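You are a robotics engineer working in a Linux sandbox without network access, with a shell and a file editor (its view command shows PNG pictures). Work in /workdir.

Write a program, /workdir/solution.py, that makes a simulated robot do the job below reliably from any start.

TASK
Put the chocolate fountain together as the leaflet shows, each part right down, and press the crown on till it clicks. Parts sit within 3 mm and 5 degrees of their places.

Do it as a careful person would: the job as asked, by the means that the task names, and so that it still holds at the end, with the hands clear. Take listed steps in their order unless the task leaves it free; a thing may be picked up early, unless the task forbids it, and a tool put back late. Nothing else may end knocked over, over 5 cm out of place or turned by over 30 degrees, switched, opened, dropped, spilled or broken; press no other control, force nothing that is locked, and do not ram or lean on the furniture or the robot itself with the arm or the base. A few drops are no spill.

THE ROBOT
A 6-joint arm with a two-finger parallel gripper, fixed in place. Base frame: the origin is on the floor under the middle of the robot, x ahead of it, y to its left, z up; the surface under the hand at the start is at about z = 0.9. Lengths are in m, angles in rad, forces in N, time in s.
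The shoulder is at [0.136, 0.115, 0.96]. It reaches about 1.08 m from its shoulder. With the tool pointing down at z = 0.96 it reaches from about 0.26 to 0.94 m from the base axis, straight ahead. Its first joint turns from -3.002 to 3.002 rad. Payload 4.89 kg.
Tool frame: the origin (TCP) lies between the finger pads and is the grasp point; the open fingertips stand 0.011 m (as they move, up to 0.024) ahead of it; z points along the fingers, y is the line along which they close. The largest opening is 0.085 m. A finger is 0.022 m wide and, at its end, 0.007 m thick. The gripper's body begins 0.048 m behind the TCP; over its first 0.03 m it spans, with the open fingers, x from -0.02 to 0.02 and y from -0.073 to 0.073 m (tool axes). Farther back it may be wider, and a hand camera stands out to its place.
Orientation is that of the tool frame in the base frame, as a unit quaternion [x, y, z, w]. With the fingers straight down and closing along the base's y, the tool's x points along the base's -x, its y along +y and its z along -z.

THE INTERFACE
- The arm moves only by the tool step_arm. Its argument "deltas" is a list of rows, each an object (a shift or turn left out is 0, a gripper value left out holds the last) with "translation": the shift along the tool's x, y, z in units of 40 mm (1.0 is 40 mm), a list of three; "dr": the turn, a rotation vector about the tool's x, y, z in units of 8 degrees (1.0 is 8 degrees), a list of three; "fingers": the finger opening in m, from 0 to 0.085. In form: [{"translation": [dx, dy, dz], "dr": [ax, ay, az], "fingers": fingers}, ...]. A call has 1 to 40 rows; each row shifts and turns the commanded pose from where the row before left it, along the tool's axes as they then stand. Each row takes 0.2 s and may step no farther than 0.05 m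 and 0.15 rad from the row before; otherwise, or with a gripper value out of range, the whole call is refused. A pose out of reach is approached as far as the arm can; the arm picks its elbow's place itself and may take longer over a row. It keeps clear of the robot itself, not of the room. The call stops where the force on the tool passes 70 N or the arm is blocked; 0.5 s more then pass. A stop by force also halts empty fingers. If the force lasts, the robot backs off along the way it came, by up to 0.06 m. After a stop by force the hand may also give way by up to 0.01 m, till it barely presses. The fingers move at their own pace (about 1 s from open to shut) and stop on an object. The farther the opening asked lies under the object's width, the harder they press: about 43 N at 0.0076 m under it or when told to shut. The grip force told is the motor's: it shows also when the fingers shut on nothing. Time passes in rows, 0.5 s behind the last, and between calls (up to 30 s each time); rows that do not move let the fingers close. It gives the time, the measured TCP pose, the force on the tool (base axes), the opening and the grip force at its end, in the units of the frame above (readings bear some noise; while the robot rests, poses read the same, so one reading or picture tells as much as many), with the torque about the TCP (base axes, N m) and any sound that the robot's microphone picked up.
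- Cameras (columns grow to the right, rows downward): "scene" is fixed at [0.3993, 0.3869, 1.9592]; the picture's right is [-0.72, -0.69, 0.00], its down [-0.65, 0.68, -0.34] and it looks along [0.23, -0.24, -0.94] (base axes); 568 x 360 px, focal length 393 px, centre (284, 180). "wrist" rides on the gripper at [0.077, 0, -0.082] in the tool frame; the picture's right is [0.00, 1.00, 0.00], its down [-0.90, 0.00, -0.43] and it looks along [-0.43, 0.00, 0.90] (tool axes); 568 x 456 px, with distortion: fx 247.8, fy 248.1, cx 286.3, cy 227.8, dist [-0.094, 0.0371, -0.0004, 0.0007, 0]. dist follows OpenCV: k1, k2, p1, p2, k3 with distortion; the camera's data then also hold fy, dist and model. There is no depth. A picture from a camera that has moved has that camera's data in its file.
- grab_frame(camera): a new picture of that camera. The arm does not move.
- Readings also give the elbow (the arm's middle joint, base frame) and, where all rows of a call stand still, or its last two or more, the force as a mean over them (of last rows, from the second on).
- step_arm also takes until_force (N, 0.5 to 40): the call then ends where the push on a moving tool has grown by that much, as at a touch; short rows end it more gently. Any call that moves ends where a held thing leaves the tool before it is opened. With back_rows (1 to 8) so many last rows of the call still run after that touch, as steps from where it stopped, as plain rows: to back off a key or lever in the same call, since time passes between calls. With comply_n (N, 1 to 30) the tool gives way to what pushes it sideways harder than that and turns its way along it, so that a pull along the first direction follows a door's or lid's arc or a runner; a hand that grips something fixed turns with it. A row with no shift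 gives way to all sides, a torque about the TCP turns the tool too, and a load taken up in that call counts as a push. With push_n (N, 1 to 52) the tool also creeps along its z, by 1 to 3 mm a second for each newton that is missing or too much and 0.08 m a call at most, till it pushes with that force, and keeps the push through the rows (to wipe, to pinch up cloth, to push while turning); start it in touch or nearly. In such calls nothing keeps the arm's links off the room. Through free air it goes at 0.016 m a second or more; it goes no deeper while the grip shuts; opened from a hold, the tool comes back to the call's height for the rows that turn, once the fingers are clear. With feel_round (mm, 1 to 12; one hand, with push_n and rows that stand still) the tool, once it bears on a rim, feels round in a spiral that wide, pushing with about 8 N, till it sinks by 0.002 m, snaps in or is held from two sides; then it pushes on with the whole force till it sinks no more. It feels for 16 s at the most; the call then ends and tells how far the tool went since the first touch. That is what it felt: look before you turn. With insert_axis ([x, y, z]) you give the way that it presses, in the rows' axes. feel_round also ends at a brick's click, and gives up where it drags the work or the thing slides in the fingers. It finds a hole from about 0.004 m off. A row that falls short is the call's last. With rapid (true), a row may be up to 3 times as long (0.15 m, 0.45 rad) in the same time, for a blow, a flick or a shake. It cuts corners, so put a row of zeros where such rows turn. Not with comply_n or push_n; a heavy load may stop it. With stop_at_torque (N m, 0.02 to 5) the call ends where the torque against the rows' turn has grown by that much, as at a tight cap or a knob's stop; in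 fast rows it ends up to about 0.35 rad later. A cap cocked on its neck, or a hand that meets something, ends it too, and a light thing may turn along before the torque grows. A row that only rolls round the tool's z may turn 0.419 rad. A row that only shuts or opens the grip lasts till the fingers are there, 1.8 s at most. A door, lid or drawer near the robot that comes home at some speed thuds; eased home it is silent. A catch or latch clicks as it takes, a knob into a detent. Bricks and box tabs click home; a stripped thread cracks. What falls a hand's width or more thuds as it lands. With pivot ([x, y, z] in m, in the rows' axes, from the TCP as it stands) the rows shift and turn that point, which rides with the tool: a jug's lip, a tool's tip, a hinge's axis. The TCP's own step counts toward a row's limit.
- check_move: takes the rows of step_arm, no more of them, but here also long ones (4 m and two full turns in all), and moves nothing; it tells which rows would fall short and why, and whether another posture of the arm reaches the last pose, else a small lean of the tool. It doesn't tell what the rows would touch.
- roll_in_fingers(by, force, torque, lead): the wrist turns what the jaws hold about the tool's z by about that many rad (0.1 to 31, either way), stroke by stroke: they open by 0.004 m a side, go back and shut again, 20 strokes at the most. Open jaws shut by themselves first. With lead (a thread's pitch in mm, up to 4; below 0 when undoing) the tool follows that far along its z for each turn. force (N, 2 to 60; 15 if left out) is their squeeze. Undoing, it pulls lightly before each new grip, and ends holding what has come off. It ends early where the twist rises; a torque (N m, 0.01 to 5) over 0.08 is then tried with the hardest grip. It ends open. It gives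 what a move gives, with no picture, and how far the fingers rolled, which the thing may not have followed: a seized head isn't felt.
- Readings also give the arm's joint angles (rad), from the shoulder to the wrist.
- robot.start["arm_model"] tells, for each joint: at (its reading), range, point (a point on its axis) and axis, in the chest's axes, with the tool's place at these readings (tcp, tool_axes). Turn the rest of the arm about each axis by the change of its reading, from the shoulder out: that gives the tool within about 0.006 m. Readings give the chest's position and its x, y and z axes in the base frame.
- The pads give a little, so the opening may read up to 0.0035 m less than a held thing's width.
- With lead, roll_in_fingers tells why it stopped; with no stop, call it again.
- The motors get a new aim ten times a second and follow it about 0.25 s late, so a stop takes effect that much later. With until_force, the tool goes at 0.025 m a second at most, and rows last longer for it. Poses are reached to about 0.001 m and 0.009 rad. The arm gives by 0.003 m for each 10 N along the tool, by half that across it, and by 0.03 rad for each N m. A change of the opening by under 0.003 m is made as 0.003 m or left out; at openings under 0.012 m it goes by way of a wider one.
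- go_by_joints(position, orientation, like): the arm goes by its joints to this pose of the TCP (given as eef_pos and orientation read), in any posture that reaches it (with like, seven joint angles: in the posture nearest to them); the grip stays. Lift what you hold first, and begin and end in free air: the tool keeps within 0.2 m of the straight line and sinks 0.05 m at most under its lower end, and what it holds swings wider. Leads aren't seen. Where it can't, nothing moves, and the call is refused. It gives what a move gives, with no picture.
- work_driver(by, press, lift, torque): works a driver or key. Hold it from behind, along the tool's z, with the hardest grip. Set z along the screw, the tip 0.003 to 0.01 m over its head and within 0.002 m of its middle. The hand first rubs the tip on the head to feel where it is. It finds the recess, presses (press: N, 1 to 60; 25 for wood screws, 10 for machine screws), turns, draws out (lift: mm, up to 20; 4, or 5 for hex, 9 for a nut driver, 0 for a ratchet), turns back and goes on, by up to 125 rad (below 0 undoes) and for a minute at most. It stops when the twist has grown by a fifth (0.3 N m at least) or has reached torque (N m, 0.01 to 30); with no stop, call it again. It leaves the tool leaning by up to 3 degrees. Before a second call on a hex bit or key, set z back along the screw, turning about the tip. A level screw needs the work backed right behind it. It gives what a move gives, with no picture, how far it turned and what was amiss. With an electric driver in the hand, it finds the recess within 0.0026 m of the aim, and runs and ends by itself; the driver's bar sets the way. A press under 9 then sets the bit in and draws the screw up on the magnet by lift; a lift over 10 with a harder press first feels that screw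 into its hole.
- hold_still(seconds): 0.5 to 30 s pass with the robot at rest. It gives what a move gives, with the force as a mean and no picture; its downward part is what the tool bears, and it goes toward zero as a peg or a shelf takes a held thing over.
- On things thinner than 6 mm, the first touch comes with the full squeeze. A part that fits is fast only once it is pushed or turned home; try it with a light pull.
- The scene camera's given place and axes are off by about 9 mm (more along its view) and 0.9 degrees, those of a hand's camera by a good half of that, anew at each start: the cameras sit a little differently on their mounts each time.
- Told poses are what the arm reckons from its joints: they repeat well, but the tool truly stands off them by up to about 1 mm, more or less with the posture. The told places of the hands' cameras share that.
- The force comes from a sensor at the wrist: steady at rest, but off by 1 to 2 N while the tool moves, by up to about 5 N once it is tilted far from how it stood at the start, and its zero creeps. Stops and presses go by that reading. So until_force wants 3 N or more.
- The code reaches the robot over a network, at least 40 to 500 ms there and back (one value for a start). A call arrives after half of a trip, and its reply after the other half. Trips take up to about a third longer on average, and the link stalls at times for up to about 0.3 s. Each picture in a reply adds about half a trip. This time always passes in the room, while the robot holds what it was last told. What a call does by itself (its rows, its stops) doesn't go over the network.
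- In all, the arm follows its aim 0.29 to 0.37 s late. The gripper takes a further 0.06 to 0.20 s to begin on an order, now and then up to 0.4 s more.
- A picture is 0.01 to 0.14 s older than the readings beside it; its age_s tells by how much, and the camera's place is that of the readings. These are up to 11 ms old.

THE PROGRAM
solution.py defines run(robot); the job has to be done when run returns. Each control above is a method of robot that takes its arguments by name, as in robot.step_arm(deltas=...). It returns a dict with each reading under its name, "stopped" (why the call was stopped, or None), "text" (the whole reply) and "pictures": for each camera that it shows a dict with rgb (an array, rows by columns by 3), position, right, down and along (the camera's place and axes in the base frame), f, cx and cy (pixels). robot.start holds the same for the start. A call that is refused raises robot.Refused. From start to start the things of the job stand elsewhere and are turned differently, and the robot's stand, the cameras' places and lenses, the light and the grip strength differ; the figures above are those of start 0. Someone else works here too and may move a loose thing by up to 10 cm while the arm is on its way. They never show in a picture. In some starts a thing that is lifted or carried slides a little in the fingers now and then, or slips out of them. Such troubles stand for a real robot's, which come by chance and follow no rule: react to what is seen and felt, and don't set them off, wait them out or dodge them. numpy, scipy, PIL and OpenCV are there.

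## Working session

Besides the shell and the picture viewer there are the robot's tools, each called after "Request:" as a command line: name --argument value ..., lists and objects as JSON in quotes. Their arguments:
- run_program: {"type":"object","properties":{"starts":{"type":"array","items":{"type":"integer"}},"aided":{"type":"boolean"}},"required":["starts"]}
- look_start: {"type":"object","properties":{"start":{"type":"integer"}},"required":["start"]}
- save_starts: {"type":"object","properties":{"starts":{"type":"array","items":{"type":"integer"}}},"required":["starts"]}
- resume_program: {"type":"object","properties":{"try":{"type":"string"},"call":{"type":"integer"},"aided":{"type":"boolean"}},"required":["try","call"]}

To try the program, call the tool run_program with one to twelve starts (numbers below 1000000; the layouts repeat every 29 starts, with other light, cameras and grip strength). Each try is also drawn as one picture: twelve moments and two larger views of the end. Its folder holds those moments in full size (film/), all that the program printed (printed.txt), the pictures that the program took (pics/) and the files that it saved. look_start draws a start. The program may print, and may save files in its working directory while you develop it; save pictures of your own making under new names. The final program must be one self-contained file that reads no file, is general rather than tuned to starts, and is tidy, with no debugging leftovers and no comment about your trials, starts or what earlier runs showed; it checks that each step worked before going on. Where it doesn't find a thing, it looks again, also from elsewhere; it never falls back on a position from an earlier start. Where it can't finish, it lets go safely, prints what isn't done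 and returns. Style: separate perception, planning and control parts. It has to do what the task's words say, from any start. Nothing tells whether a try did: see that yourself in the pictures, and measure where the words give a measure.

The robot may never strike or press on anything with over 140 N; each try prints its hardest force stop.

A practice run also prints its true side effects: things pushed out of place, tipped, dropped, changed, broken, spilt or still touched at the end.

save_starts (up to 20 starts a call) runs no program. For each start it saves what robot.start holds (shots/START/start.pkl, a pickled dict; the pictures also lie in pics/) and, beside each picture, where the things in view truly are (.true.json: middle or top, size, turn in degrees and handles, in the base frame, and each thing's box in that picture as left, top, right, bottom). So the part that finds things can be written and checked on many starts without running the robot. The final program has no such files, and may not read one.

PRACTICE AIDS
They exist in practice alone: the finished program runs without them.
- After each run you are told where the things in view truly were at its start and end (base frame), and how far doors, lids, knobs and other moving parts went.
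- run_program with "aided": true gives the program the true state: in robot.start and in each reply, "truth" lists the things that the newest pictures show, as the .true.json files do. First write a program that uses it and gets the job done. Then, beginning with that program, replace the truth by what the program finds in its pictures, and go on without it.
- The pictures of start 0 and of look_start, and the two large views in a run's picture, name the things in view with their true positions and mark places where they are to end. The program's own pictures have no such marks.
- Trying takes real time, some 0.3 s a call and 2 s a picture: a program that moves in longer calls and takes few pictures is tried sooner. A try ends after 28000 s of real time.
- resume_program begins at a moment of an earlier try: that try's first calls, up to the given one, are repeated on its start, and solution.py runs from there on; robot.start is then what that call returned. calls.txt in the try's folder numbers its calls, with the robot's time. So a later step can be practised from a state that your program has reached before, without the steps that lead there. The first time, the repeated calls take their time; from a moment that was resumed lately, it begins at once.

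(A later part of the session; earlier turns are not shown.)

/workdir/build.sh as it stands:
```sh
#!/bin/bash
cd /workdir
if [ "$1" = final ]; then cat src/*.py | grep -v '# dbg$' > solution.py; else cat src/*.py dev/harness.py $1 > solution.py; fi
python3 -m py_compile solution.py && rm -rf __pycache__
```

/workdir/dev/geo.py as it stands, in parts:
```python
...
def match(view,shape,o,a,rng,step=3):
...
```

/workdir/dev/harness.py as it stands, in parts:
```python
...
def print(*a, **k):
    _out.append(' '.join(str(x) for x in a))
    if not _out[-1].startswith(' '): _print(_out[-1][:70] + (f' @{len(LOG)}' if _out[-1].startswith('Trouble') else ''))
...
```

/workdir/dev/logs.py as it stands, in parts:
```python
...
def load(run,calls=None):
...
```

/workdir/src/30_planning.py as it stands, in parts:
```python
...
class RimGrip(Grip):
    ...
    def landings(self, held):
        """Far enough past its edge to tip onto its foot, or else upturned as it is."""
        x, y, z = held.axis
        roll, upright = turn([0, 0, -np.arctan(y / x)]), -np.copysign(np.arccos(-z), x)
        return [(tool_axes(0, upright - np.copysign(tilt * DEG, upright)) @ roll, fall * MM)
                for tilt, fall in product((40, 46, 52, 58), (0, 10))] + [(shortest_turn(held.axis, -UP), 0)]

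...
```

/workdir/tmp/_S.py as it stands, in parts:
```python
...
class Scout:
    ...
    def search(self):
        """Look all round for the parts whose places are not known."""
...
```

Request:
run_program --starts '[1,20,7]' --aided true

```text
start 1: the program ran to its end; ended at 489 s after 223 calls; force stops 0; side effects: none; picture: runs/020_start1/film.png
truly, at the start (base frame, m): fountain base middle [0.699, 0.154, 0.958], turned -78.0 degrees; fountain basin middle [0.734, 0.476, 0.925], turned -178.0 degrees; auger middle [0.785, 0.02, 0.984], turned -90.0 degrees; lower tower middle [0.585, 0.0, 0.953], turned 148.0 degrees; upper tower middle [0.836, 0.256, 0.957], turned -156.0 degrees; large tier middle [0.785, -0.115, 0.925], turned -90.0 degrees; medium tier middle [0.632, -0.13, 0.924], turned -132.0 degrees; small tier middle [0.546, 0.257, 0.921], turned -79.0 degrees; fountain crown middle [0.549, 0.537, 0.917], turned -79.0 degrees
truly, at the end (base frame, m): fountain base middle [0.699, 0.154, 0.958], turned -78.0 degrees; fountain basin middle [0.736, 0.477, 0.925], turned -178.0 degrees; auger middle [0.785, 0.02, 0.984], turned -90.0 degrees; lower tower middle [0.585, 0.0, 0.953], turned 148.0 degrees; upper tower middle [0.836, 0.256, 0.957], turned -156.0 degrees; large tier middle [0.719, -0.176, 0.925], turned -142.0 degrees; medium tier middle [0.56, -0.188, 0.922], turned 156.0 degrees; small tier middle [0.657, 0.359, 0.922], turned 78.0 degrees; fountain crown middle [0.549, 0.537, 0.917], turned -79.0 degrees
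truly, parts that move: salad spinner lid turns from 0 (shut) to 100 (open) degrees: -0 at the start, -0 to -0 on the way, -0 at the end; spinner basket turns from 0 (shut) to 360 (open) degrees: 0 at the start, 0 to 0 on the way, 0 at the end; salad spinner crank turns from 0 (shut) to 360 (open) degrees: 0 at the start, 0 to 0 on the way, 0 at the end
small tier tilt 178 TRUTH [-0.21  0.03  1.51] 177.8/180
small tier righted TRUTH [-0.21 -0.73  0.31] 5.4/0
medium tier tilt 179 TRUTH [-0.28  0.14 -2.32] 179.0/180
medium tier righted TRUTH [-0.62  0.68 -0.81] 8.2/7
large tier tilt 180 TRUTH [-0.63 -0.28 -2.13] 179.8/180
large tier righted TRUTH [ 0.07 -0.41 -0.82] 0.9/0

start 20: the program ran to its end; ended at 427 s after 199 calls; force stops 0; side effects: none; picture: runs/020_start20/film.png
truly, at the start (base frame, m): fountain base middle [0.765, 0.258, 0.958], turned -58.0 degrees; fountain basin middle [0.761, 0.587, 0.925], turned 16.0 degrees; auger middle [0.785, 0.07, 0.984], turned -90.0 degrees; lower tower middle [0.671, 0.015, 0.953], turned -65.0 degrees; upper tower middle [0.587, 0.239, 0.957], turned -4.0 degrees; large tier middle [0.785, -0.065, 0.925], turned -90.0 degrees; medium tier middle [0.603, -0.111, 0.924], turned -41.0 degrees; small tier middle [0.591, 0.34, 0.922], turned 19.0 degrees; fountain crown middle [0.571, 0.436, 0.919], turned -11.0 degrees
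truly, at the end (base frame, m): fountain base middle [0.765, 0.258, 0.958], turned -58.0 degrees; fountain basin middle [0.761, 0.587, 0.925], turned 16.0 degrees; auger middle [0.785, 0.07, 0.984], turned -90.0 degrees; lower tower middle [0.671, 0.015, 0.953], turned -65.0 degrees; upper tower middle [0.587, 0.239, 0.957], turned -4.0 degrees; large tier middle [0.726, -0.115, 0.925], turned -111.0 degrees; medium tier middle [0.575, -0.144, 0.922], turned -114.0 degrees; small tier middle [0.579, 0.088, 0.922], turned -77.0 degrees; fountain crown middle [0.571, 0.436, 0.919], turned -11.0 degrees
truly, parts that move: salad spinner lid turns from 0 (shut) to 100 (open) degrees: -0 at the start, -0 to -0 on the way, -0 at the end; spinner basket turns from 0 (shut) to 360 (open) degrees: 0 at the start, 0 to 0 on the way, 0 at the end; salad spinner crank turns from 0 (shut) to 360 (open) degrees: 0 at the start, 0 to 0 on the way, 0 at the end
small tier tilt 178 TRUTH [ 2.24 -0.5  -1.31] 178.2/180
small tier righted TRUTH [ 1.28  0.07 -0.66] 2.0/0
medium tier tilt 176 TRUTH [ 1.12  0.01 -0.1 ] 175.9/180
medium tier righted TRUTH [ 0.67 -0.69 -1.22] 8.7/7
large tier tilt 178 TRUTH [-0.33  1.17  0.62] 177.9/180
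large tier righted TRUTH [ 0.4   0.35 -0.71] 1.4/0

start 7: the program ran to its end; ended at 607 s after 289 calls; force stops 0; side effects: none; picture: runs/020_start7/film.png
truly, at the start (base frame, m): fountain base middle [0.677, 0.33, 0.958], turned -110.0 degrees; fountain basin middle [0.802, 0.629, 0.925], turned -91.0 degrees; auger middle [0.821, 0.209, 0.984], turned -91.0 degrees; lower tower middle [0.752, 0.489, 0.953], turned -168.0 degrees; upper tower middle [0.647, 0.601, 0.957], turned -91.0 degrees; large tier middle [0.819, 0.074, 0.925], turned -91.0 degrees; medium tier middle [0.651, 0.135, 0.924], turned -86.0 degrees; small tier middle [0.655, 0.501, 0.922], turned -91.0 degrees; fountain crown middle [0.611, 0.698, 0.919], turned -156.0 degrees
truly, at the end (base frame, m): fountain base middle [0.677, 0.33, 0.958], turned -110.0 degrees; fountain basin middle [0.802, 0.629, 0.925], turned -91.0 degrees; auger middle [0.821, 0.209, 0.984], turned -91.0 degrees; lower tower middle [0.752, 0.489, 0.953], turned -168.0 degrees; upper tower middle [0.647, 0.601, 0.957], turned -91.0 degrees; large tier middle [0.714, 0.074, 0.925], turned -83.0 degrees; medium tier middle [0.603, 0.117, 0.924], turned -10.0 degrees; small tier middle [0.616, 0.542, 0.922], turned -66.0 degrees; fountain crown middle [0.611, 0.698, 0.919], turned -156.0 degrees
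truly, parts that move: spinner basket turns from 0 (shut) to 360 (open) degrees: 0 at the start, 0 to 0 on the way, 0 at the end; salad spinner lid turns from 0 (shut) to 100 (open) degrees: -0 at the start, -0 to -0 on the way, -0 at the end; salad spinner crank turns from 0 (shut) to 360 (open) degrees: 0 at the start, 0 to 0 on the way, 0 at the end
Trouble: there is no clear way for the arm @27
small tier tilt 177 TRUTH [-0.02  1.03  2.47] 176.5/180
small tier tilt 180 TRUTH [ -1.13   0.07 -55.35] 179.9/179
small tier tilt 180 TRUTH [ -0.9    0.63 -54.6 ] 179.9/179
small tier righted TRUTH [ 1.08  0.96 -0.01] 3.4/0
medium tier tilt 178 TRUTH [-1.75 -0.75 -1.73] 177.5/180
medium tier righted TRUTH [ 0.48  0.93 -1.23] 2.5/0
Trouble: there is no clear way for the arm @198
large tier tilt 179 TRUTH [-1.48  0.39 -0.92] 178.7/180
Trouble: the large tier has been moved @239
large tier tilt 180 TRUTH [ 0.07 -0.13 -1.69] 179.9/180
large tier righted TRUTH [-0.07  0.61 -0.94] 1.5/0
```

```bash
cd /workdir; grep -v -E "detect|seen " runs/020_start7/dbg.txt | cut -c1-150 | sed -n 3,80p
```

```text
  flipped 0.67 0.34
  refit small tier 0.67 [ 0.48  0.14 -0.02] 0.0 TRUTH [1.2  0.92 0.49] 0.0/0
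  grip lean -55 z [ 0.82  0.   -0.57] False
  flipped 0.71 0.32
  refit small tier 0.71 [-0.33 -0.7  -0.13] 0.0 TRUTH [0.86 0.22 0.36] 0.0/0
  at grip [-0.08 -1.08 -0.72] [-1.3  0.4  0.3]
  closed 38.4 [-0.24  0.32  0.3 ]
 upset small tier 115 [0.63 0.49 0.95]
Trouble: there is no clear way for the arm
  held [-1.2   0.12  1.05] 1.0 0.61 0.66  open 38.4 TRUTH [ 1.16  0.45 -0.64] 0.1/0 #0 @30
  park [0.64 0.51 0.95] tilt 0 z [ 0.82 -0.   -0.57]
  held [-1.47 -0.42  1.54] 0.5 0.67 0.69  open 38.4 TRUTH [ 0.46 -0.1   0.06] 0.0/0 #1 @32
  flipped 0.66 0.33
  refit small tier 0.66 [0.55 0.49 0.12] 0.0 TRUTH [1.32 0.53 0.48] 0.0/0
  grip lean -55 z [ 0.82  0.   -0.57] False
  flipped 0.69 0.3
  refit small tier 0.69 [-0.45 -0.31 -0.1 ] 0.0 TRUTH [0.86 0.22 0.38] 0.0/0
  at grip [ 0.36 -0.88 -0.05] [-0.4  1.5  0.8]
  closed 38.4 [-0.32  1.46  0.82]
 upset small tier 130 [0.74 0.18 1.  ]
 search ['small tier']
small tier tilt 177 TRUTH [-0.02  1.03  2.47] 176.5/180
  flipped 0.82 0.69
  refit small tier 0.82 [-0.03 -0.41 -1.7 ] 180.0 TRUTH [-0.05  0.62  0.77] 180.0/180
  grip lean -130 z [-0.08  0.79 -0.61] False
  flipped 0.8 0.41
  refit small tier 0.8 [ 0.13 -0.08  0.02] 179.8 TRUTH [0.08 0.55 0.79] 179.8/180
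  at grip [ 0.01  0.21 -0.46] [-1.9 -1.1  0.1]
  closed 3.6 [-1.89 -1.2   0.37]
  park [ 0.68 -0.01  0.95] tilt 180 z [ 0.78 -0.13 -0.61]
small tier tilt 180 TRUTH [ -1.13   0.07 -55.35] 179.9/179
  flipped 0.78 0.52
  refit small tier 0.78 [ 1.1   0.64 -0.06] 180.0 TRUTH [-0.04  0.7   0.6 ] 180.0/180
  grip lean -130 z [ 0.78 -0.13 -0.61] False
  flipped 0.78 0.27
  refit small tier 0.78 [ 0.3  -0.35 -0.2 ] 179.9 TRUTH [0.26 0.35 0.39] 179.9/180
  at grip [ 0.63 -0.44 -0.34] [-0.7  1.  -0.1]
  closed 4.1 [-0.67  1.16  0.47]
  park [ 0.65 -0.01  0.95] tilt 180 z [ 0.79 -0.13 -0.6 ]
small tier tilt 180 TRUTH [ -0.9    0.63 -54.6 ] 179.9/179
  flipped 0.77 0.54
  refit small tier 0.77 [ 0.31 -0.07  0.2 ] 180.0 TRUTH [0.41 0.56 0.6 ] 180.0/180
  grip lean -125 z [ 0.77  0.33 -0.54] False
  flipped 0.75 0.31
  refit small tier 0.75 [ 0.06 -0.17 -0.15] 180.0 TRUTH [0.47 0.39 0.45] 180.0/180
  at grip [-0.64  0.21  0.38] [-1.2  0.5 -0.1]
  closed 4.1 [-1.21  0.28 -0.12]
  park [0.61 0.48 0.95] tilt 58 z [ 0.87 -0.23 -0.42] #2 @113 #3 @115
 search ['small tier']
small tier righted TRUTH [ 1.08  0.96 -0.01] 3.4/0
  flipped 0.69 0.3
  refit medium tier 0.69 [-0.52 -0.4   0.03] 0.0 TRUTH [ 1.15  0.38 -0.01] 0.0/0
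  grip lean -70 z [-0.66  0.66 -0.34] False
  flipped 0.73 0.22
  refit medium tier 0.73 [ 0.25 -0.02 -0.17] 0.0 TRUTH [ 1.4   0.36 -0.18] 0.0/0
  at grip [ 0.44 -0.19 -0.21] [-2.7 -1.2  0.8]
  closed 43.9 [-2.58 -1.53  1.09]
 upset medium tier 115 [0.67 0.16 0.95]
 search ['medium tier']
medium tier tilt 178 TRUTH [-1.75 -0.75 -1.73] 177.5/180
  flipped 0.74 0.56
  refit medium tier 0.74 [1.31 0.8  1.79] 180.0 TRUTH [-0.45  0.05  0.05] 180.0/180
  grip lean -125 z [ 0.51  0.67 -0.54] False
  flipped 0.8 0.29
  refit medium tier 0.8 [ 0.15 -0.12  0.12] 179.9 TRUTH [-0.3  -0.07  0.17] 179.9/180
  at grip [-0.16  0.19  0.26] [-1.3 -1.   0. ]
  closed 3.6 [-1.26 -0.83  0.11]
  park [0.65 0.06 0.96] tilt 58 z [ 0.79  0.45 -0.42] #4 @172 #5 @174
 search ['medium tier']
medium tier righted TRUTH [ 0.48  0.93 -1.23] 2.5/0
  flipped 0.76 0.33
  refit large tier 0.76 [-0.03  0.28  0.02] 0.0 TRUTH [-0.06  0.56  0.46] 0.0/0
  grip lean -55 z [ 0.58 -0.58 -0.57] False
  flipped 0.8 0.26
  refit large tier 0.8 [-0.03 -0.46 -0.02] 0.0 TRUTH [-0.09  0.1   0.44] 0.0/0
  at grip [ 0.3  -0.55  0.54] [-0.5  0.3  0.2]
  closed 51.1 [-0.36  0.16  0.33]
 upset large tier 115 [0.78 0.11 0.96]
```

```bash
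cd /workdir; sed -i 's/product((40, 46, 52, 58), (0, 10))/product((40, 46, 52, 58, 63), (0, 10))/' src/30_planning.py; ./build.sh; cat > tmp/chk.py <<'EOF'
import sys,re,glob,os
import numpy as np
Z={'fountain base':.958,'fountain basin':.995,'auger':1.066,'lower tower':1.026,'large tier':1.031,'upper tower':1.106,'medium tier':1.076,'small tier':1.117,'fountain crown':1.156}
for r in sorted(glob.glob(f'/workdir/runs/{sys.argv[1]}_*')):
    print(os.path.basename(r), os.listdir(r)[:12] if len(sys.argv)>2 else '', [l.strip()[:60] for l in open(r+'/printed.txt')][-6:])
EOF
ls runs/020_start7 | head -20
```

```text
calls.txt
dbg.txt
dbg_00.jpg
dbg_01.jpg
dbg_02.jpg
dbg_03.jpg
dbg_04.jpg
dbg_05.jpg
dbg_06.jpg
dbg_07.jpg
dbg_08.jpg
dbg_09.jpg
film
film.png
log.pkl
pics
printed.txt
solution.py
```

Request:
run_program --starts '[17,46,2,9]' --aided true

```text
start 17: the program ran to its end; ended at 515 s after 255 calls; force stops 0; side effects: none; picture: runs/021_start17/film.png
truly, at the start (base frame, m): fountain base middle [0.761, 0.218, 0.958], turned 92.0 degrees; fountain basin middle [0.855, 0.422, 0.925], turned 9.0 degrees; auger middle [0.88, -0.024, 0.984], turned -90.0 degrees; lower tower middle [0.895, 0.059, 0.953], turned 29.0 degrees; upper tower middle [0.677, 0.364, 0.957], turned -15.0 degrees; large tier middle [0.868, -0.188, 0.925], turned 150.0 degrees; medium tier middle [0.71, -0.212, 0.924], turned 85.0 degrees; small tier middle [0.896, 0.231, 0.922], turned -95.0 degrees; fountain crown middle [0.693, 0.477, 0.919], turned -104.0 degrees
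truly, at the end (base frame, m): fountain base middle [0.761, 0.218, 0.958], turned 92.0 degrees; fountain basin middle [0.761, 0.218, 0.995], turned 9.0 degrees; upper tower middle [0.759, 0.218, 1.106], turned -15.0 degrees; large tier middle [0.76, 0.219, 1.031], turned 180.0 degrees; medium tier middle [0.759, 0.218, 1.076], turned 113.0 degrees; small tier middle [0.759, 0.218, 1.117], turned -110.0 degrees; fountain crown middle [0.759, 0.218, 1.156], turned -120.0 degrees
truly, parts that move: salad spinner lid turns from 0 (shut) to 100 (open) degrees: -0 at the start, -0 to -0 on the way, -0 at the end; salad spinner crank turns from 0 (shut) to 360 (open) degrees: 0 at the start, 0 to 0 on the way, 0 at the end; spinner basket turns from 0 (shut) to 360 (open) degrees: 0 at the start, 0 to 0 on the way, 0 at the end
aside: small tier
The fountain is put together and its crown has clicked.

start 46: the program ran to its end; ended at 2423 s after 962 calls; force stops 0; side effects: fountain crown on the floor; picture: runs/021_start46/film.png
truly, at the start (base frame, m): fountain base middle [0.761, 0.218, 0.958], turned 92.0 degrees; fountain basin middle [0.855, 0.422, 0.925], turned 9.0 degrees; auger middle [0.88, -0.024, 0.984], turned -90.0 degrees; lower tower middle [0.895, 0.059, 0.953], turned 29.0 degrees; upper tower middle [0.677, 0.364, 0.957], turned -15.0 degrees; large tier middle [0.868, -0.188, 0.925], turned 150.0 degrees; medium tier middle [0.71, -0.212, 0.924], turned 85.0 degrees; small tier middle [0.896, 0.231, 0.922], turned -95.0 degrees; fountain crown middle [0.693, 0.477, 0.919], turned -104.0 degrees; blue draining board middle [0.81, 0.127, 0.912], turned -90.0 degrees
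truly, at the end (base frame, m): fountain base middle [0.761, 0.218, 0.958], turned 92.0 degrees; fountain basin middle [0.761, 0.219, 0.995], turned 14.0 degrees; upper tower middle [0.76, 0.217, 1.106], turned -16.0 degrees; large tier middle [0.76, 0.218, 1.031], turned -180.0 degrees; medium tier middle [0.76, 0.217, 1.076], turned 115.0 degrees; small tier middle [0.76, 0.217, 1.117], turned -110.0 degrees; fountain crown middle [0.196, 0.276, 0.011], turned 28.0 degrees; blue draining board middle [0.81, 0.127, 0.912], turned -90.0 degrees
truly, parts that move: salad spinner lid turns from 0 (shut) to 100 (open) degrees: -0 at the start, -0 to -0 on the way, -0 at the end; salad spinner crank turns from 0 (shut) to 360 (open) degrees: 0 at the start, 0 to 0 on the way, 0 at the end; spinner basket turns from 0 (shut) to 360 (open) degrees: 0 at the start, 0 to 0 on the way, 0 at the end
aside: small tier
[call 230 heard: thud]
Trouble: stopped in row 7: the held thing left the tool; the commanded @230
[call 282 heard: thud]
Trouble: stopped in row 16: the held thing left the tool; the commande @282
gone: crown
Trouble: stopped in row 5: the held thing left the tool; the commanded @343
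[call 373 heard: thud]
Trouble: stopped in row 11: the held thing left the tool; the commande @373
[call 374 heard: thud, thud]
gone: crown
gone: crown
gone: crown
gone: crown
Trouble: the crown is not to be found. @454
gone: crown
gone: crown
gone: crown
gone: crown
Trouble: the crown is not to be found. @564
gone: crown
gone: crown
gone: crown
gone: crown
Trouble: the crown is not to be found. @657
gone: crown
gone: crown
gone: crown
gone: crown
Trouble: the crown is not to be found. @738
gone: crown
gone: crown
gone: crown
Trouble: the crown is not to be found. @808
gone: crown
gone: crown
gone: crown
gone: crown
Trouble: the crown is not to be found. @871
gone: crown
gone: crown
gone: crown
gone: crown
Trouble: the crown is not to be found. @957
Giving up: the crown is not to be found.
Not done: set on the crown, press the crown on.

start 2: the program ran to its end; ended at 489 s after 261 calls; force stops 0; side effects: none; picture: runs/021_start2/film.png
truly, at the start (base frame, m): fountain base middle [0.66, 0.182, 0.956], turned -3.0 degrees; fountain basin middle [0.856, 0.439, 0.925], turned -90.0 degrees; auger middle [0.88, 0.019, 0.984], turned -90.0 degrees; lower tower middle [0.826, 0.081, 0.953], turned 12.0 degrees; upper tower middle [0.701, 0.41, 0.957], turned -90.0 degrees; large tier middle [0.876, -0.158, 0.925], turned 28.0 degrees; medium tier middle [0.682, -0.122, 0.924], turned 27.0 degrees; small tier middle [0.89, 0.277, 0.922], turned 101.0 degrees; fountain crown middle [0.676, 0.527, 0.919], turned 61.0 degrees
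truly, at the end (base frame, m): fountain base middle [0.712, 0.182, 0.958], turned -3.0 degrees; fountain basin middle [0.713, 0.182, 0.995], turned -90.0 degrees; upper tower middle [0.713, 0.183, 1.106], turned -105.0 degrees; large tier middle [0.713, 0.182, 1.031], turned 58.0 degrees; medium tier middle [0.713, 0.183, 1.076], turned 42.0 degrees; small tier middle [0.713, 0.183, 1.117], turned 104.0 degrees; fountain crown middle [0.713, 0.183, 1.156], turned 30.0 degrees
truly, parts that move: salad spinner lid turns from 0 (shut) to 100 (open) degrees: -0 at the start, -0 to -0 on the way, -0 at the end; salad spinner crank turns from 0 (shut) to 360 (open) degrees: 0 at the start, 0 to 0 on the way, 0 at the end; spinner basket turns from 0 (shut) to 360 (open) degrees: 0 at the start, 0 to 0 on the way, 0 at the end
The fountain is put together and its crown has clicked.

start 9: the program ran to its end; ended at 638 s after 315 calls; force stops 0; side effects: none; picture: runs/021_start9/film.png
truly, at the start (base frame, m): fountain base middle [0.669, 0.086, 0.958], turned -101.0 degrees; fountain basin middle [0.81, 0.39, 0.925], turned -90.0 degrees; auger middle [0.835, -0.03, 0.984], turned -90.0 degrees; lower tower middle [0.894, 0.143, 0.953], turned -140.0 degrees; upper tower middle [0.512, 0.362, 0.92], turned 84.0 degrees; large tier middle [0.828, -0.119, 0.925], turned -180.0 degrees; medium tier middle [0.674, -0.123, 0.924], turned 84.0 degrees; small tier middle [0.665, 0.26, 0.922], turned -90.0 degrees; fountain crown middle [0.607, 0.462, 0.919], turned 90.0 degrees; pasta dough piece middle [0.72, -0.46, 0.908], turned 100.0 degrees
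truly, at the end (base frame, m): fountain base middle [0.669, 0.086, 0.958], turned -101.0 degrees; fountain basin middle [0.669, 0.087, 0.995], turned -105.0 degrees; lower tower middle [0.669, 0.086, 1.026], turned -140.0 degrees; upper tower middle [0.67, 0.086, 1.106], turned -45.0 degrees; large tier middle [0.669, 0.086, 1.031], turned -149.0 degrees; medium tier middle [0.67, 0.086, 1.076], turned 98.0 degrees; small tier middle [0.67, 0.086, 1.117], turned -105.0 degrees; fountain crown middle [0.67, 0.086, 1.156], turned 49.0 degrees; pasta dough piece middle [0.72, -0.46, 0.908], turned 100.0 degrees
truly, parts that move: salad spinner lid turns from 0 (shut) to 100 (open) degrees: -0 at the start, -0 to -0 on the way, -0 at the end; salad spinner crank turns from 0 (shut) to 360 (open) degrees: 0 at the start, 0 to 0 on the way, 0 at the end; spinner basket turns from 0 (shut) to 360 (open) degrees: 0 at the start, 0 to 0 on the way, 0 at the end
Trouble: the large tier has been moved. @107
Trouble: stopped in row 5: the held thing left the tool; the commanded @168
The fountain is put together and its crown has clicked.
```

```bash
cd /workdir; grep -n -v -E "seen |flipped" runs/021_start46/dbg.txt | sed -n '/ crown$/,$p' | cut -c1-170 | sed -n 1,130p | grep -v "^[0-9]*:  lower" | tail -105
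```

```text
220:  refit crown 0.65 [ 0.14  2.26 -1.42] 73.4 TRUTH [-1.02  0.49 -2.38] 73.4/71
221:  grip lean -65 z [-0.15  0.02 -0.99] True
223:  refit crown 0.68 [ 0.24 -0.87  1.24] 71.9 TRUTH [-0.78 -0.38 -1.13] 71.9/71
224:  at grip [-0.16 -0.82  0.79] [ 0.9 -0.2  0.2]
225:  closed 51.5 [ 0.77 -0.22  0.16]
226:  held [ 0.07  0.33 -1.36] 2.1 0.5 0.81 SLID open 50.8 TRUTH [-0.54 -0.19 -0.1 ] 69.8/70 #34 @281
227:  place cost 0.81 z [ 0.77 -0.45 -0.45]
228: [call 282 stopped: stopped in row 16: the held thing left the tool; the commanded pose is]
229:[call 282 heard: thud]
230:Trouble: stopped in row 16: the held thing left the tool; the commanded pose is now the measured one.
231:  stack 0.79 [0.04 0.  ] 
232:  seating 0.17 [-0.02 -0.37 -0.48] 2.3  #35 @289
233: search ['crown']
234:     detect crown True 0.55
235:     detect crown False 0.8
236: crown
239:  refit crown 0.79 [-0.17 -0.13  0.32] 179.0 
240:  grip lean 125 z [ 0.41  0.71 -0.57] False
242:  refit crown 0.78 [ 0.93 -0.46 -2.06] 179.1 
243:  at grip [ 0.51 -0.18  0.01] [ 2.2 -3.1  5.1]
244:  closed 37.3 [ 2.15 -2.93  5.09]
245:  held [ 0.97  0.09 -0.68] 0.5 0.67 0.74  open 37.3 TRUTH [-0.57 -0.83 -2.38] 179.3/180 #36 @309
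246:  park [0.68 0.42 0.94] tilt 85 z [ 0.56  0.32 -0.77]
247:  held [ 1.68  0.92 -1.14] 0.2 0.63 0.76  open 37.3 TRUTH [ 1.25  0.75 -0.57] 84.7/84 #37 @311
249:gone: crown
250: search ['crown']
251:     detect crown True 0.23
252:     detect crown False 0.56
255:  refit crown 0.66 [ 0.15 -0.72  0.93] 72.0 TRUTH [-0.35 -0.59  0.8 ] 72.0/71
256:  grip lean 65 z [-0.02 -0.19 -0.98] True
258:  refit crown 0.68 [-0.02  0.02  0.35] 72.1 TRUTH [-0.37 -0.57  1.15] 72.1/71
259:  at grip [ 0.21 -0.43  0.42] [-0.2  0.8  0. ]
260:  closed 51.5 [-0.14  1.27 -0.05]
261:  held [-1.61  0.83  2.12] 0.4 0.66 0.81  open 51.5 TRUTH [-1.1  -0.11  2.02] 72.1/72 #38 @342
262:  place cost 0.36 z [ 0.91  0.   -0.42]
263: [call 343 stopped: stopped in row 5: the held thing left the tool; the commanded pose is ]
264:Trouble: stopped in row 5: the held thing left the tool; the commanded pose is now the measured one.
265:  stack 0.8 [-0.25  0.06] TRUTH [-0.81  0.62 -0.17] 0.1/0
266:  seating 0.16 [1.78 0.26 0.86] 29.3 TRUTH [  18.97 -205.64  235.5 ] 29.4/0 #39 @350
267: search ['crown']
268:     detect crown True 0.78
269: crown
272:  refit crown 0.87 [ 0.13 -0.45  0.41] 0.0 TRUTH [-0.93  0.77 -0.01] 0.0/0
273:  grip lean -35 z [ 0.41 -0.41 -0.82] True
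275:  refit crown 0.91 [-0.08 -0.01 -0.11] 0.0 TRUTH [-1.01  0.76 -0.12] 0.0/0
276:  at grip [ 0.4  -0.18  0.12] [-1.8  2.7  1.4]
277:  closed 51.3 [-1.81  2.66  1.49]
278:  held [-0.49  0.35 -0.2 ] 0.3 0.74 0.83  open 51.3 TRUTH [-0.88  0.54 -0.63] 0.1/0 #40 @372
279:  place cost 0.1 z [ 0.29 -0.5  -0.81]
280: [call 373 stopped: stopped in row 11: the held thing left the tool; the commanded pose is]
281:[call 373 heard: thud]
282:Trouble: stopped in row 11: the held thing left the tool; the commanded pose is now the measured one.
283:[call 374 heard: thud, thud]
284:  stack 0.81 [ 0.09 -0.1 ] TRUTH [-0.71  0.52 -0.17] 0.1/0
285:  seating 0.16 [ 0.04 -0.33 -0.45] 1.5 TRUTH [ 563.86  -57.78 1143.6 ] 1.4/180 #41 @380
286: search ['crown']
287:     detect crown True 0.16
288:     detect crown False 0.44
289: crown
291:gone: crown
292: search ['crown']
293:     detect crown True 0.17
294:     detect crown False 0.45
296:gone: crown
297: search ['crown']
298:     detect crown True 0.21
299:     detect crown False 0.48
301:gone: crown
302: search ['crown']
303:     detect crown True 0.19
304:     detect crown False 0.43
306:gone: crown
307: search ['crown']
308:     detect crown True 0.17
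309:     detect crown False 0.44
310:Trouble: the crown is not to be found.
311:  stack 0.79 [-0.01  0.02] TRUTH [-0.72  0.54 -0.17] 0.1/0
312: crown
314:gone: crown
315: search ['crown']
316:     detect crown True 0.16
317:     detect crown False 0.4
318: search ['crown']
319:     detect crown True 0.33
320:     detect crown False 0.5
322:gone: crown
323: search ['crown']
324:     detect crown True 0.18
325:     detect crown False 0.42
326: search ['crown']
327:     detect crown True 0.33
328:     detect crown False 0.46
330:gone: crown
331: search ['crown']
332:     detect crown True 0.17
333:     detect crown False 0.43
335:gone: crown
336: search ['crown']
337:     detect crown True 0.19
338:     detect crown False 0.39
339: search ['crown']
340:     detect crown True 0.33
341:     detect crown False 0.52
342:Trouble: the crown is not to be found.
343:  stack 0.79 [0.03 0.06] TRUTH [-0.69  0.6  -0.17] 0.1/0
```

View /workdir/runs/021_start46/film.png

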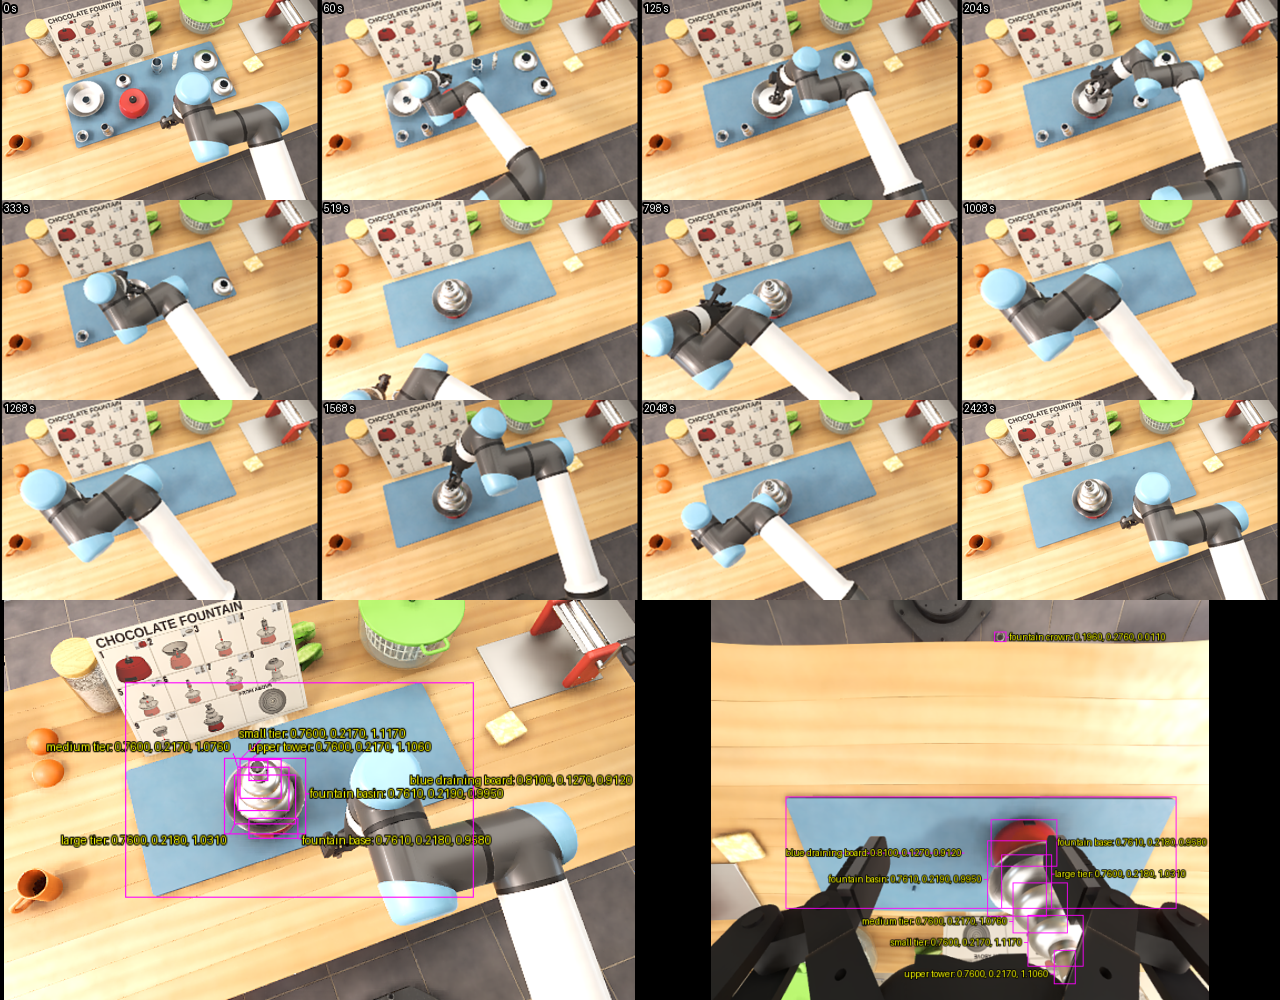

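```bash
cd /workdir; python3 - <<'EOF'
import glob,re,os,collections
names=['basin','auger','lower tower','large tier','upper tower','medium tier','small tier','crown']
C=collections.Counter(); S=collections.Counter(); n=0
for r in sorted(glob.glob('runs/0*')):
    k=int(os.path.basename(r)[:3])
    if k<8 or k in (15,17,18,19,20) or not os.path.exists(r+'/dbg.txt'): continue
    cur=None; ev=[]; n+=1; grips=0
    for l in open(r+'/dbg.txt'):
        if l.strip() in names: cur=l.strip()
        if l.startswith('  closed'): grips+=1
        m=re.match(r' ?\[call (\d+) stopped: stopped in row (\d+): the held thing left',l)
        if m: ev.append(f'OUT:{cur}(g{grips},r{m.group(2)})'); C[cur]+=1
        if 'SLID' in l:
            m=re.search(r'held \[(.*?)\] (\S+)',l); v=[float(x) for x in m.group(1).split()]
            d=sum(x*x for x in v)**.5
            if d>2.5 or float(m.group(2))>4: ev.append(f'slid:{cur}(g{grips},{d:.0f}mm,{float(m.group(2)):.0f}d)'); S[cur]+=1
    if ev: print(os.path.basename(r),' '.join(ev))
print(n,C,S)
EOF
```

```text
010_start10 OUT:crown(g8,r3)
011_start2 OUT:crown(g11,r4)
011_start3 slid:large tier(g4,4mm,0d) OUT:crown(g8,r4)
011_start4 OUT:crown(g8,r3)
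011_start6 slid:large tier(g4,14mm,12d) OUT:large tier(g4,r1) slid:large tier(g5,3mm,0d)
012_start21 slid:upper tower(g5,3mm,1d) slid:medium tier(g7,9mm,10d) slid:medium tier(g7,9mm,9d) OUT:crown(g9,r3)
012_start23 OUT:basin(g1,r6) slid:lower tower(g4,3mm,1d) slid:lower tower(g4,6mm,6d) slid:small tier(g8,5mm,16d)
012_start27 slid:small tier(g7,5mm,10d)
012_start5 OUT:large tier(g5,r5) OUT:crown(g10,r5)
012_start9 slid:large tier(g4,5mm,0d) OUT:small tier(g7,r5) OUT:crown(g9,r17)
013_start0 OUT:crown(g8,r4)
013_start1 slid:small tier(g7,6mm,10d) OUT:crown(g8,r2)
013_start12 OUT:crown(g9,r4)
013_start13 OUT:large tier(g4,r5)
013_start14 OUT:medium tier(g6,r7) OUT:small tier(g8,r15) OUT:crown(g10,r4)
013_start15 OUT:crown(g8,r3)
013_start9 slid:basin(g1,9mm,0d) slid:large tier(g4,6mm,0d) OUT:crown(g8,r4)
014_start10 slid:lower tower(g3,3mm,3d) OUT:medium tier(g6,r8) OUT:medium tier(g7,r7) OUT:small tier(g9,r2)
014_start17 OUT:large tier(g4,r5)
014_start19 OUT:basin(g1,r4) slid:large tier(g5,5mm,1d)
014_start20 slid:large tier(g4,4mm,0d) OUT:upper tower(g5,r5) OUT:medium tier(g7,r5) slid:small tier(g9,3mm,0d) OUT:crown(g10,r3)
014_start22 OUT:crown(g8,r4)
014_start24 slid:upper tower(g5,2mm,4d)
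014_start25 slid:upper tower(g5,3mm,1d) OUT:upper tower(g5,r15)
014_start26 OUT:crown(g8,r4)
014_start28 OUT:crown(g8,r4)
016_start18 slid:medium tier(g7,5mm,3d) OUT:crown(g9,r4)
016_start47 OUT:lower tower(g4,r5) OUT:lower tower(g5,r5) OUT:medium tier(g9,r7)
021_start17 slid:upper tower(g6,14mm,0d)
021_start2 OUT:crown(g9,r4)
021_start46 OUT:crown(g9,r7) slid:crown(g10,6mm,1d) OUT:crown(g11,r16) OUT:crown(g13,r5) OUT:crown(g14,r11)
021_start9 OUT:upper tower(g5,r5) OUT:crown(g9,r3)
39 Counter({'crown': 24, 'medium tier': 5, 'large tier': 4, 'small tier': 3, 'upper tower': 3, 'basin': 2, 'lower tower': 2}) Counter({'large tier': 7, 'upper tower': 4, 'small tier': 4, 'medium tier': 3, 'lower tower': 3, 'basin': 1, 'crown': 1})
```

```bash
cd /workdir; grep -n -v -E "seen |flipped" runs/021_start46/dbg.txt | sed -n '185,222p' | cut -c1-170; python3 - <<'EOF'
import pickle,numpy as np
np.set_printoptions(precision=3,suppress=True,linewidth=200)
st,log=pickle.load(open('runs/021_start46/log.pkl','rb'))
for a,b in ((226,231),(278,283),(339,344),(369,375)):
    for i in range(a,b):
        n,kw,o=log[i-1]
        if n=='grab_frame': print(i,'pic'); continue
        d=kw.get('deltas',[])
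        print(i,n,len(d),'t',round(o['clock'],1),np.array(o['eef_pos']),'open',o['opening'],'gf',o['gripper_force'],o['contact_force'],(o['stopped'] or '')[:40])
    print()
EOF
```

```text
221:  grip lean -65 z [-0.15  0.02 -0.99] True
223:  refit crown 0.68 [ 0.24 -0.87  1.24] 71.9 TRUTH [-0.78 -0.38 -1.13] 71.9/71
224:  at grip [-0.16 -0.82  0.79] [ 0.9 -0.2  0.2]
225:  closed 51.5 [ 0.77 -0.22  0.16]
226:  held [ 0.07  0.33 -1.36] 2.1 0.5 0.81 SLID open 50.8 TRUTH [-0.54 -0.19 -0.1 ] 69.8/70 #34 @281
227:  place cost 0.81 z [ 0.77 -0.45 -0.45]
228: [call 282 stopped: stopped in row 16: the held thing left the tool; the commanded pose is]
229:[call 282 heard: thud]
230:Trouble: stopped in row 16: the held thing left the tool; the commanded pose is now the measured one.
231:  stack 0.79 [0.04 0.  ] 
232:  seating 0.17 [-0.02 -0.37 -0.48] 2.3  #35 @289
233: search ['crown']
234:     detect crown True 0.55
235:     detect crown False 0.8
236: crown
239:  refit crown 0.79 [-0.17 -0.13  0.32] 179.0 
240:  grip lean 125 z [ 0.41  0.71 -0.57] False
242:  refit crown 0.78 [ 0.93 -0.46 -2.06] 179.1 
243:  at grip [ 0.51 -0.18  0.01] [ 2.2 -3.1  5.1]
244:  closed 37.3 [ 2.15 -2.93  5.09]
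245:  held [ 0.97  0.09 -0.68] 0.5 0.67 0.74  open 37.3 TRUTH [-0.57 -0.83 -2.38] 179.3/180 #36 @309
246:  park [0.68 0.42 0.94] tilt 85 z [ 0.56  0.32 -0.77]
247:  held [ 1.68  0.92 -1.14] 0.2 0.63 0.76  open 37.3 TRUTH [ 1.25  0.75 -0.57] 84.7/84 #37 @311
249:gone: crown
250: search ['crown']
251:     detect crown True 0.23
252:     detect crown False 0.56
255:  refit crown 0.66 [ 0.15 -0.72  0.93] 72.0 TRUTH [-0.35 -0.59  0.8 ] 72.0/71
256:  grip lean 65 z [-0.02 -0.19 -0.98] True
258:  refit crown 0.68 [-0.02  0.02  0.35] 72.1 TRUTH [-0.37 -0.57  1.15] 72.1/71
259:  at grip [ 0.21 -0.43  0.42] [-0.2  0.8  0. ]
260:  closed 51.5 [-0.14  1.27 -0.05]
261:  held [-1.61  0.83  2.12] 0.4 0.66 0.81  open 51.5 TRUTH [-1.1  -0.11  2.02] 72.1/72 #38 @342
262:  place cost 0.36 z [ 0.91  0.   -0.42]
263: [call 343 stopped: stopped in row 5: the held thing left the tool; the commanded pose is ]
264:Trouble: stopped in row 5: the held thing left the tool; the commanded pose is now the measured one.
265:  stack 0.8 [-0.25  0.06] TRUTH [-0.81  0.62 -0.17] 0.1/0
266:  seating 0.16 [1.78 0.26 0.86] 29.3 TRUTH [  18.97 -205.64  235.5 ] 29.4/0 #39 @350
226 step_arm 2 t 455.9 [0.689 0.479 0.937] open 0.0683 gf 0.0 [-1.6, 2.3, 2.4] 
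227 step_arm 1 t 458.1 [0.688 0.479 0.937] open 0.0499 gf 52.5 [-1.8, 2.2, 2.6] 
228 step_arm 5 t 459.9 [0.689 0.479 0.972] open 0.0499 gf 52.5 [-2.2, 1.9, 1.6] 
229 pic
230 step_arm 16 t 462.3 [0.632 0.44  1.133] open 0.0163 gf 0.9 [-2.4, 2.2, 1.5] stopped in row 7: the held thing left th

278 step_arm 4 t 577.1 [0.717 0.459 0.94 ] open 0.0681 gf 0.0 [0.9, -0.2, 0.2] 
279 step_arm 1 t 578.9 [0.717 0.459 0.94 ] open 0.0515 gf 53.5 [0.7, -0.2, 0.1] 
280 step_arm 5 t 580.6 [0.716 0.458 0.975] open 0.0508 gf 49.6 [0.7, -0.1, -0.4] 
281 pic
282 step_arm 25 t 585.0 [0.641 0.331 1.213] open 0.0053 gf 1.2 [-0.7, 1.3, 0.9] stopped in row 16: the held thing left t

339 step_arm 4 t 728.7 [0.711 0.432 0.943] open 0.0681 gf 0.0 [-0.2, 0.8, 0.0] 
340 step_arm 1 t 731.0 [0.711 0.432 0.943] open 0.0515 gf 52.8 [0.0, 1.4, 0.1] 
341 step_arm 5 t 732.7 [0.711 0.432 0.978] open 0.0515 gf 52.3 [0.1, 1.2, -1.0] 
342 pic
343 step_arm 29 t 734.7 [0.762 0.395 1.09 ] open 0.0237 gf 0.7 [-0.4, 0.7, 1.0] stopped in row 5: the held thing left th

369 step_arm 2 t 790.2 [0.734 0.427 0.937] open 0.0681 gf 0.1 [-1.8, 2.7, 1.4] 
370 step_arm 1 t 792.4 [0.734 0.427 0.937] open 0.0513 gf 53.5 [-1.9, 2.7, 1.4] 
371 step_arm 5 t 794.3 [0.734 0.427 0.972] open 0.0513 gf 53.0 [-1.8, 2.5, 0.8] 
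372 pic
373 step_arm 16 t 797.6 [0.682 0.361 1.239] open 0.0147 gf 1.1 [-2.2, 3.1, 1.3] stopped in row 11: the held thing left t
374 hold_still 0 t 799.2 [0.682 0.361 1.239] open 0.0 gf 39.7 [-1.9, 3.0, 1.0] 
```

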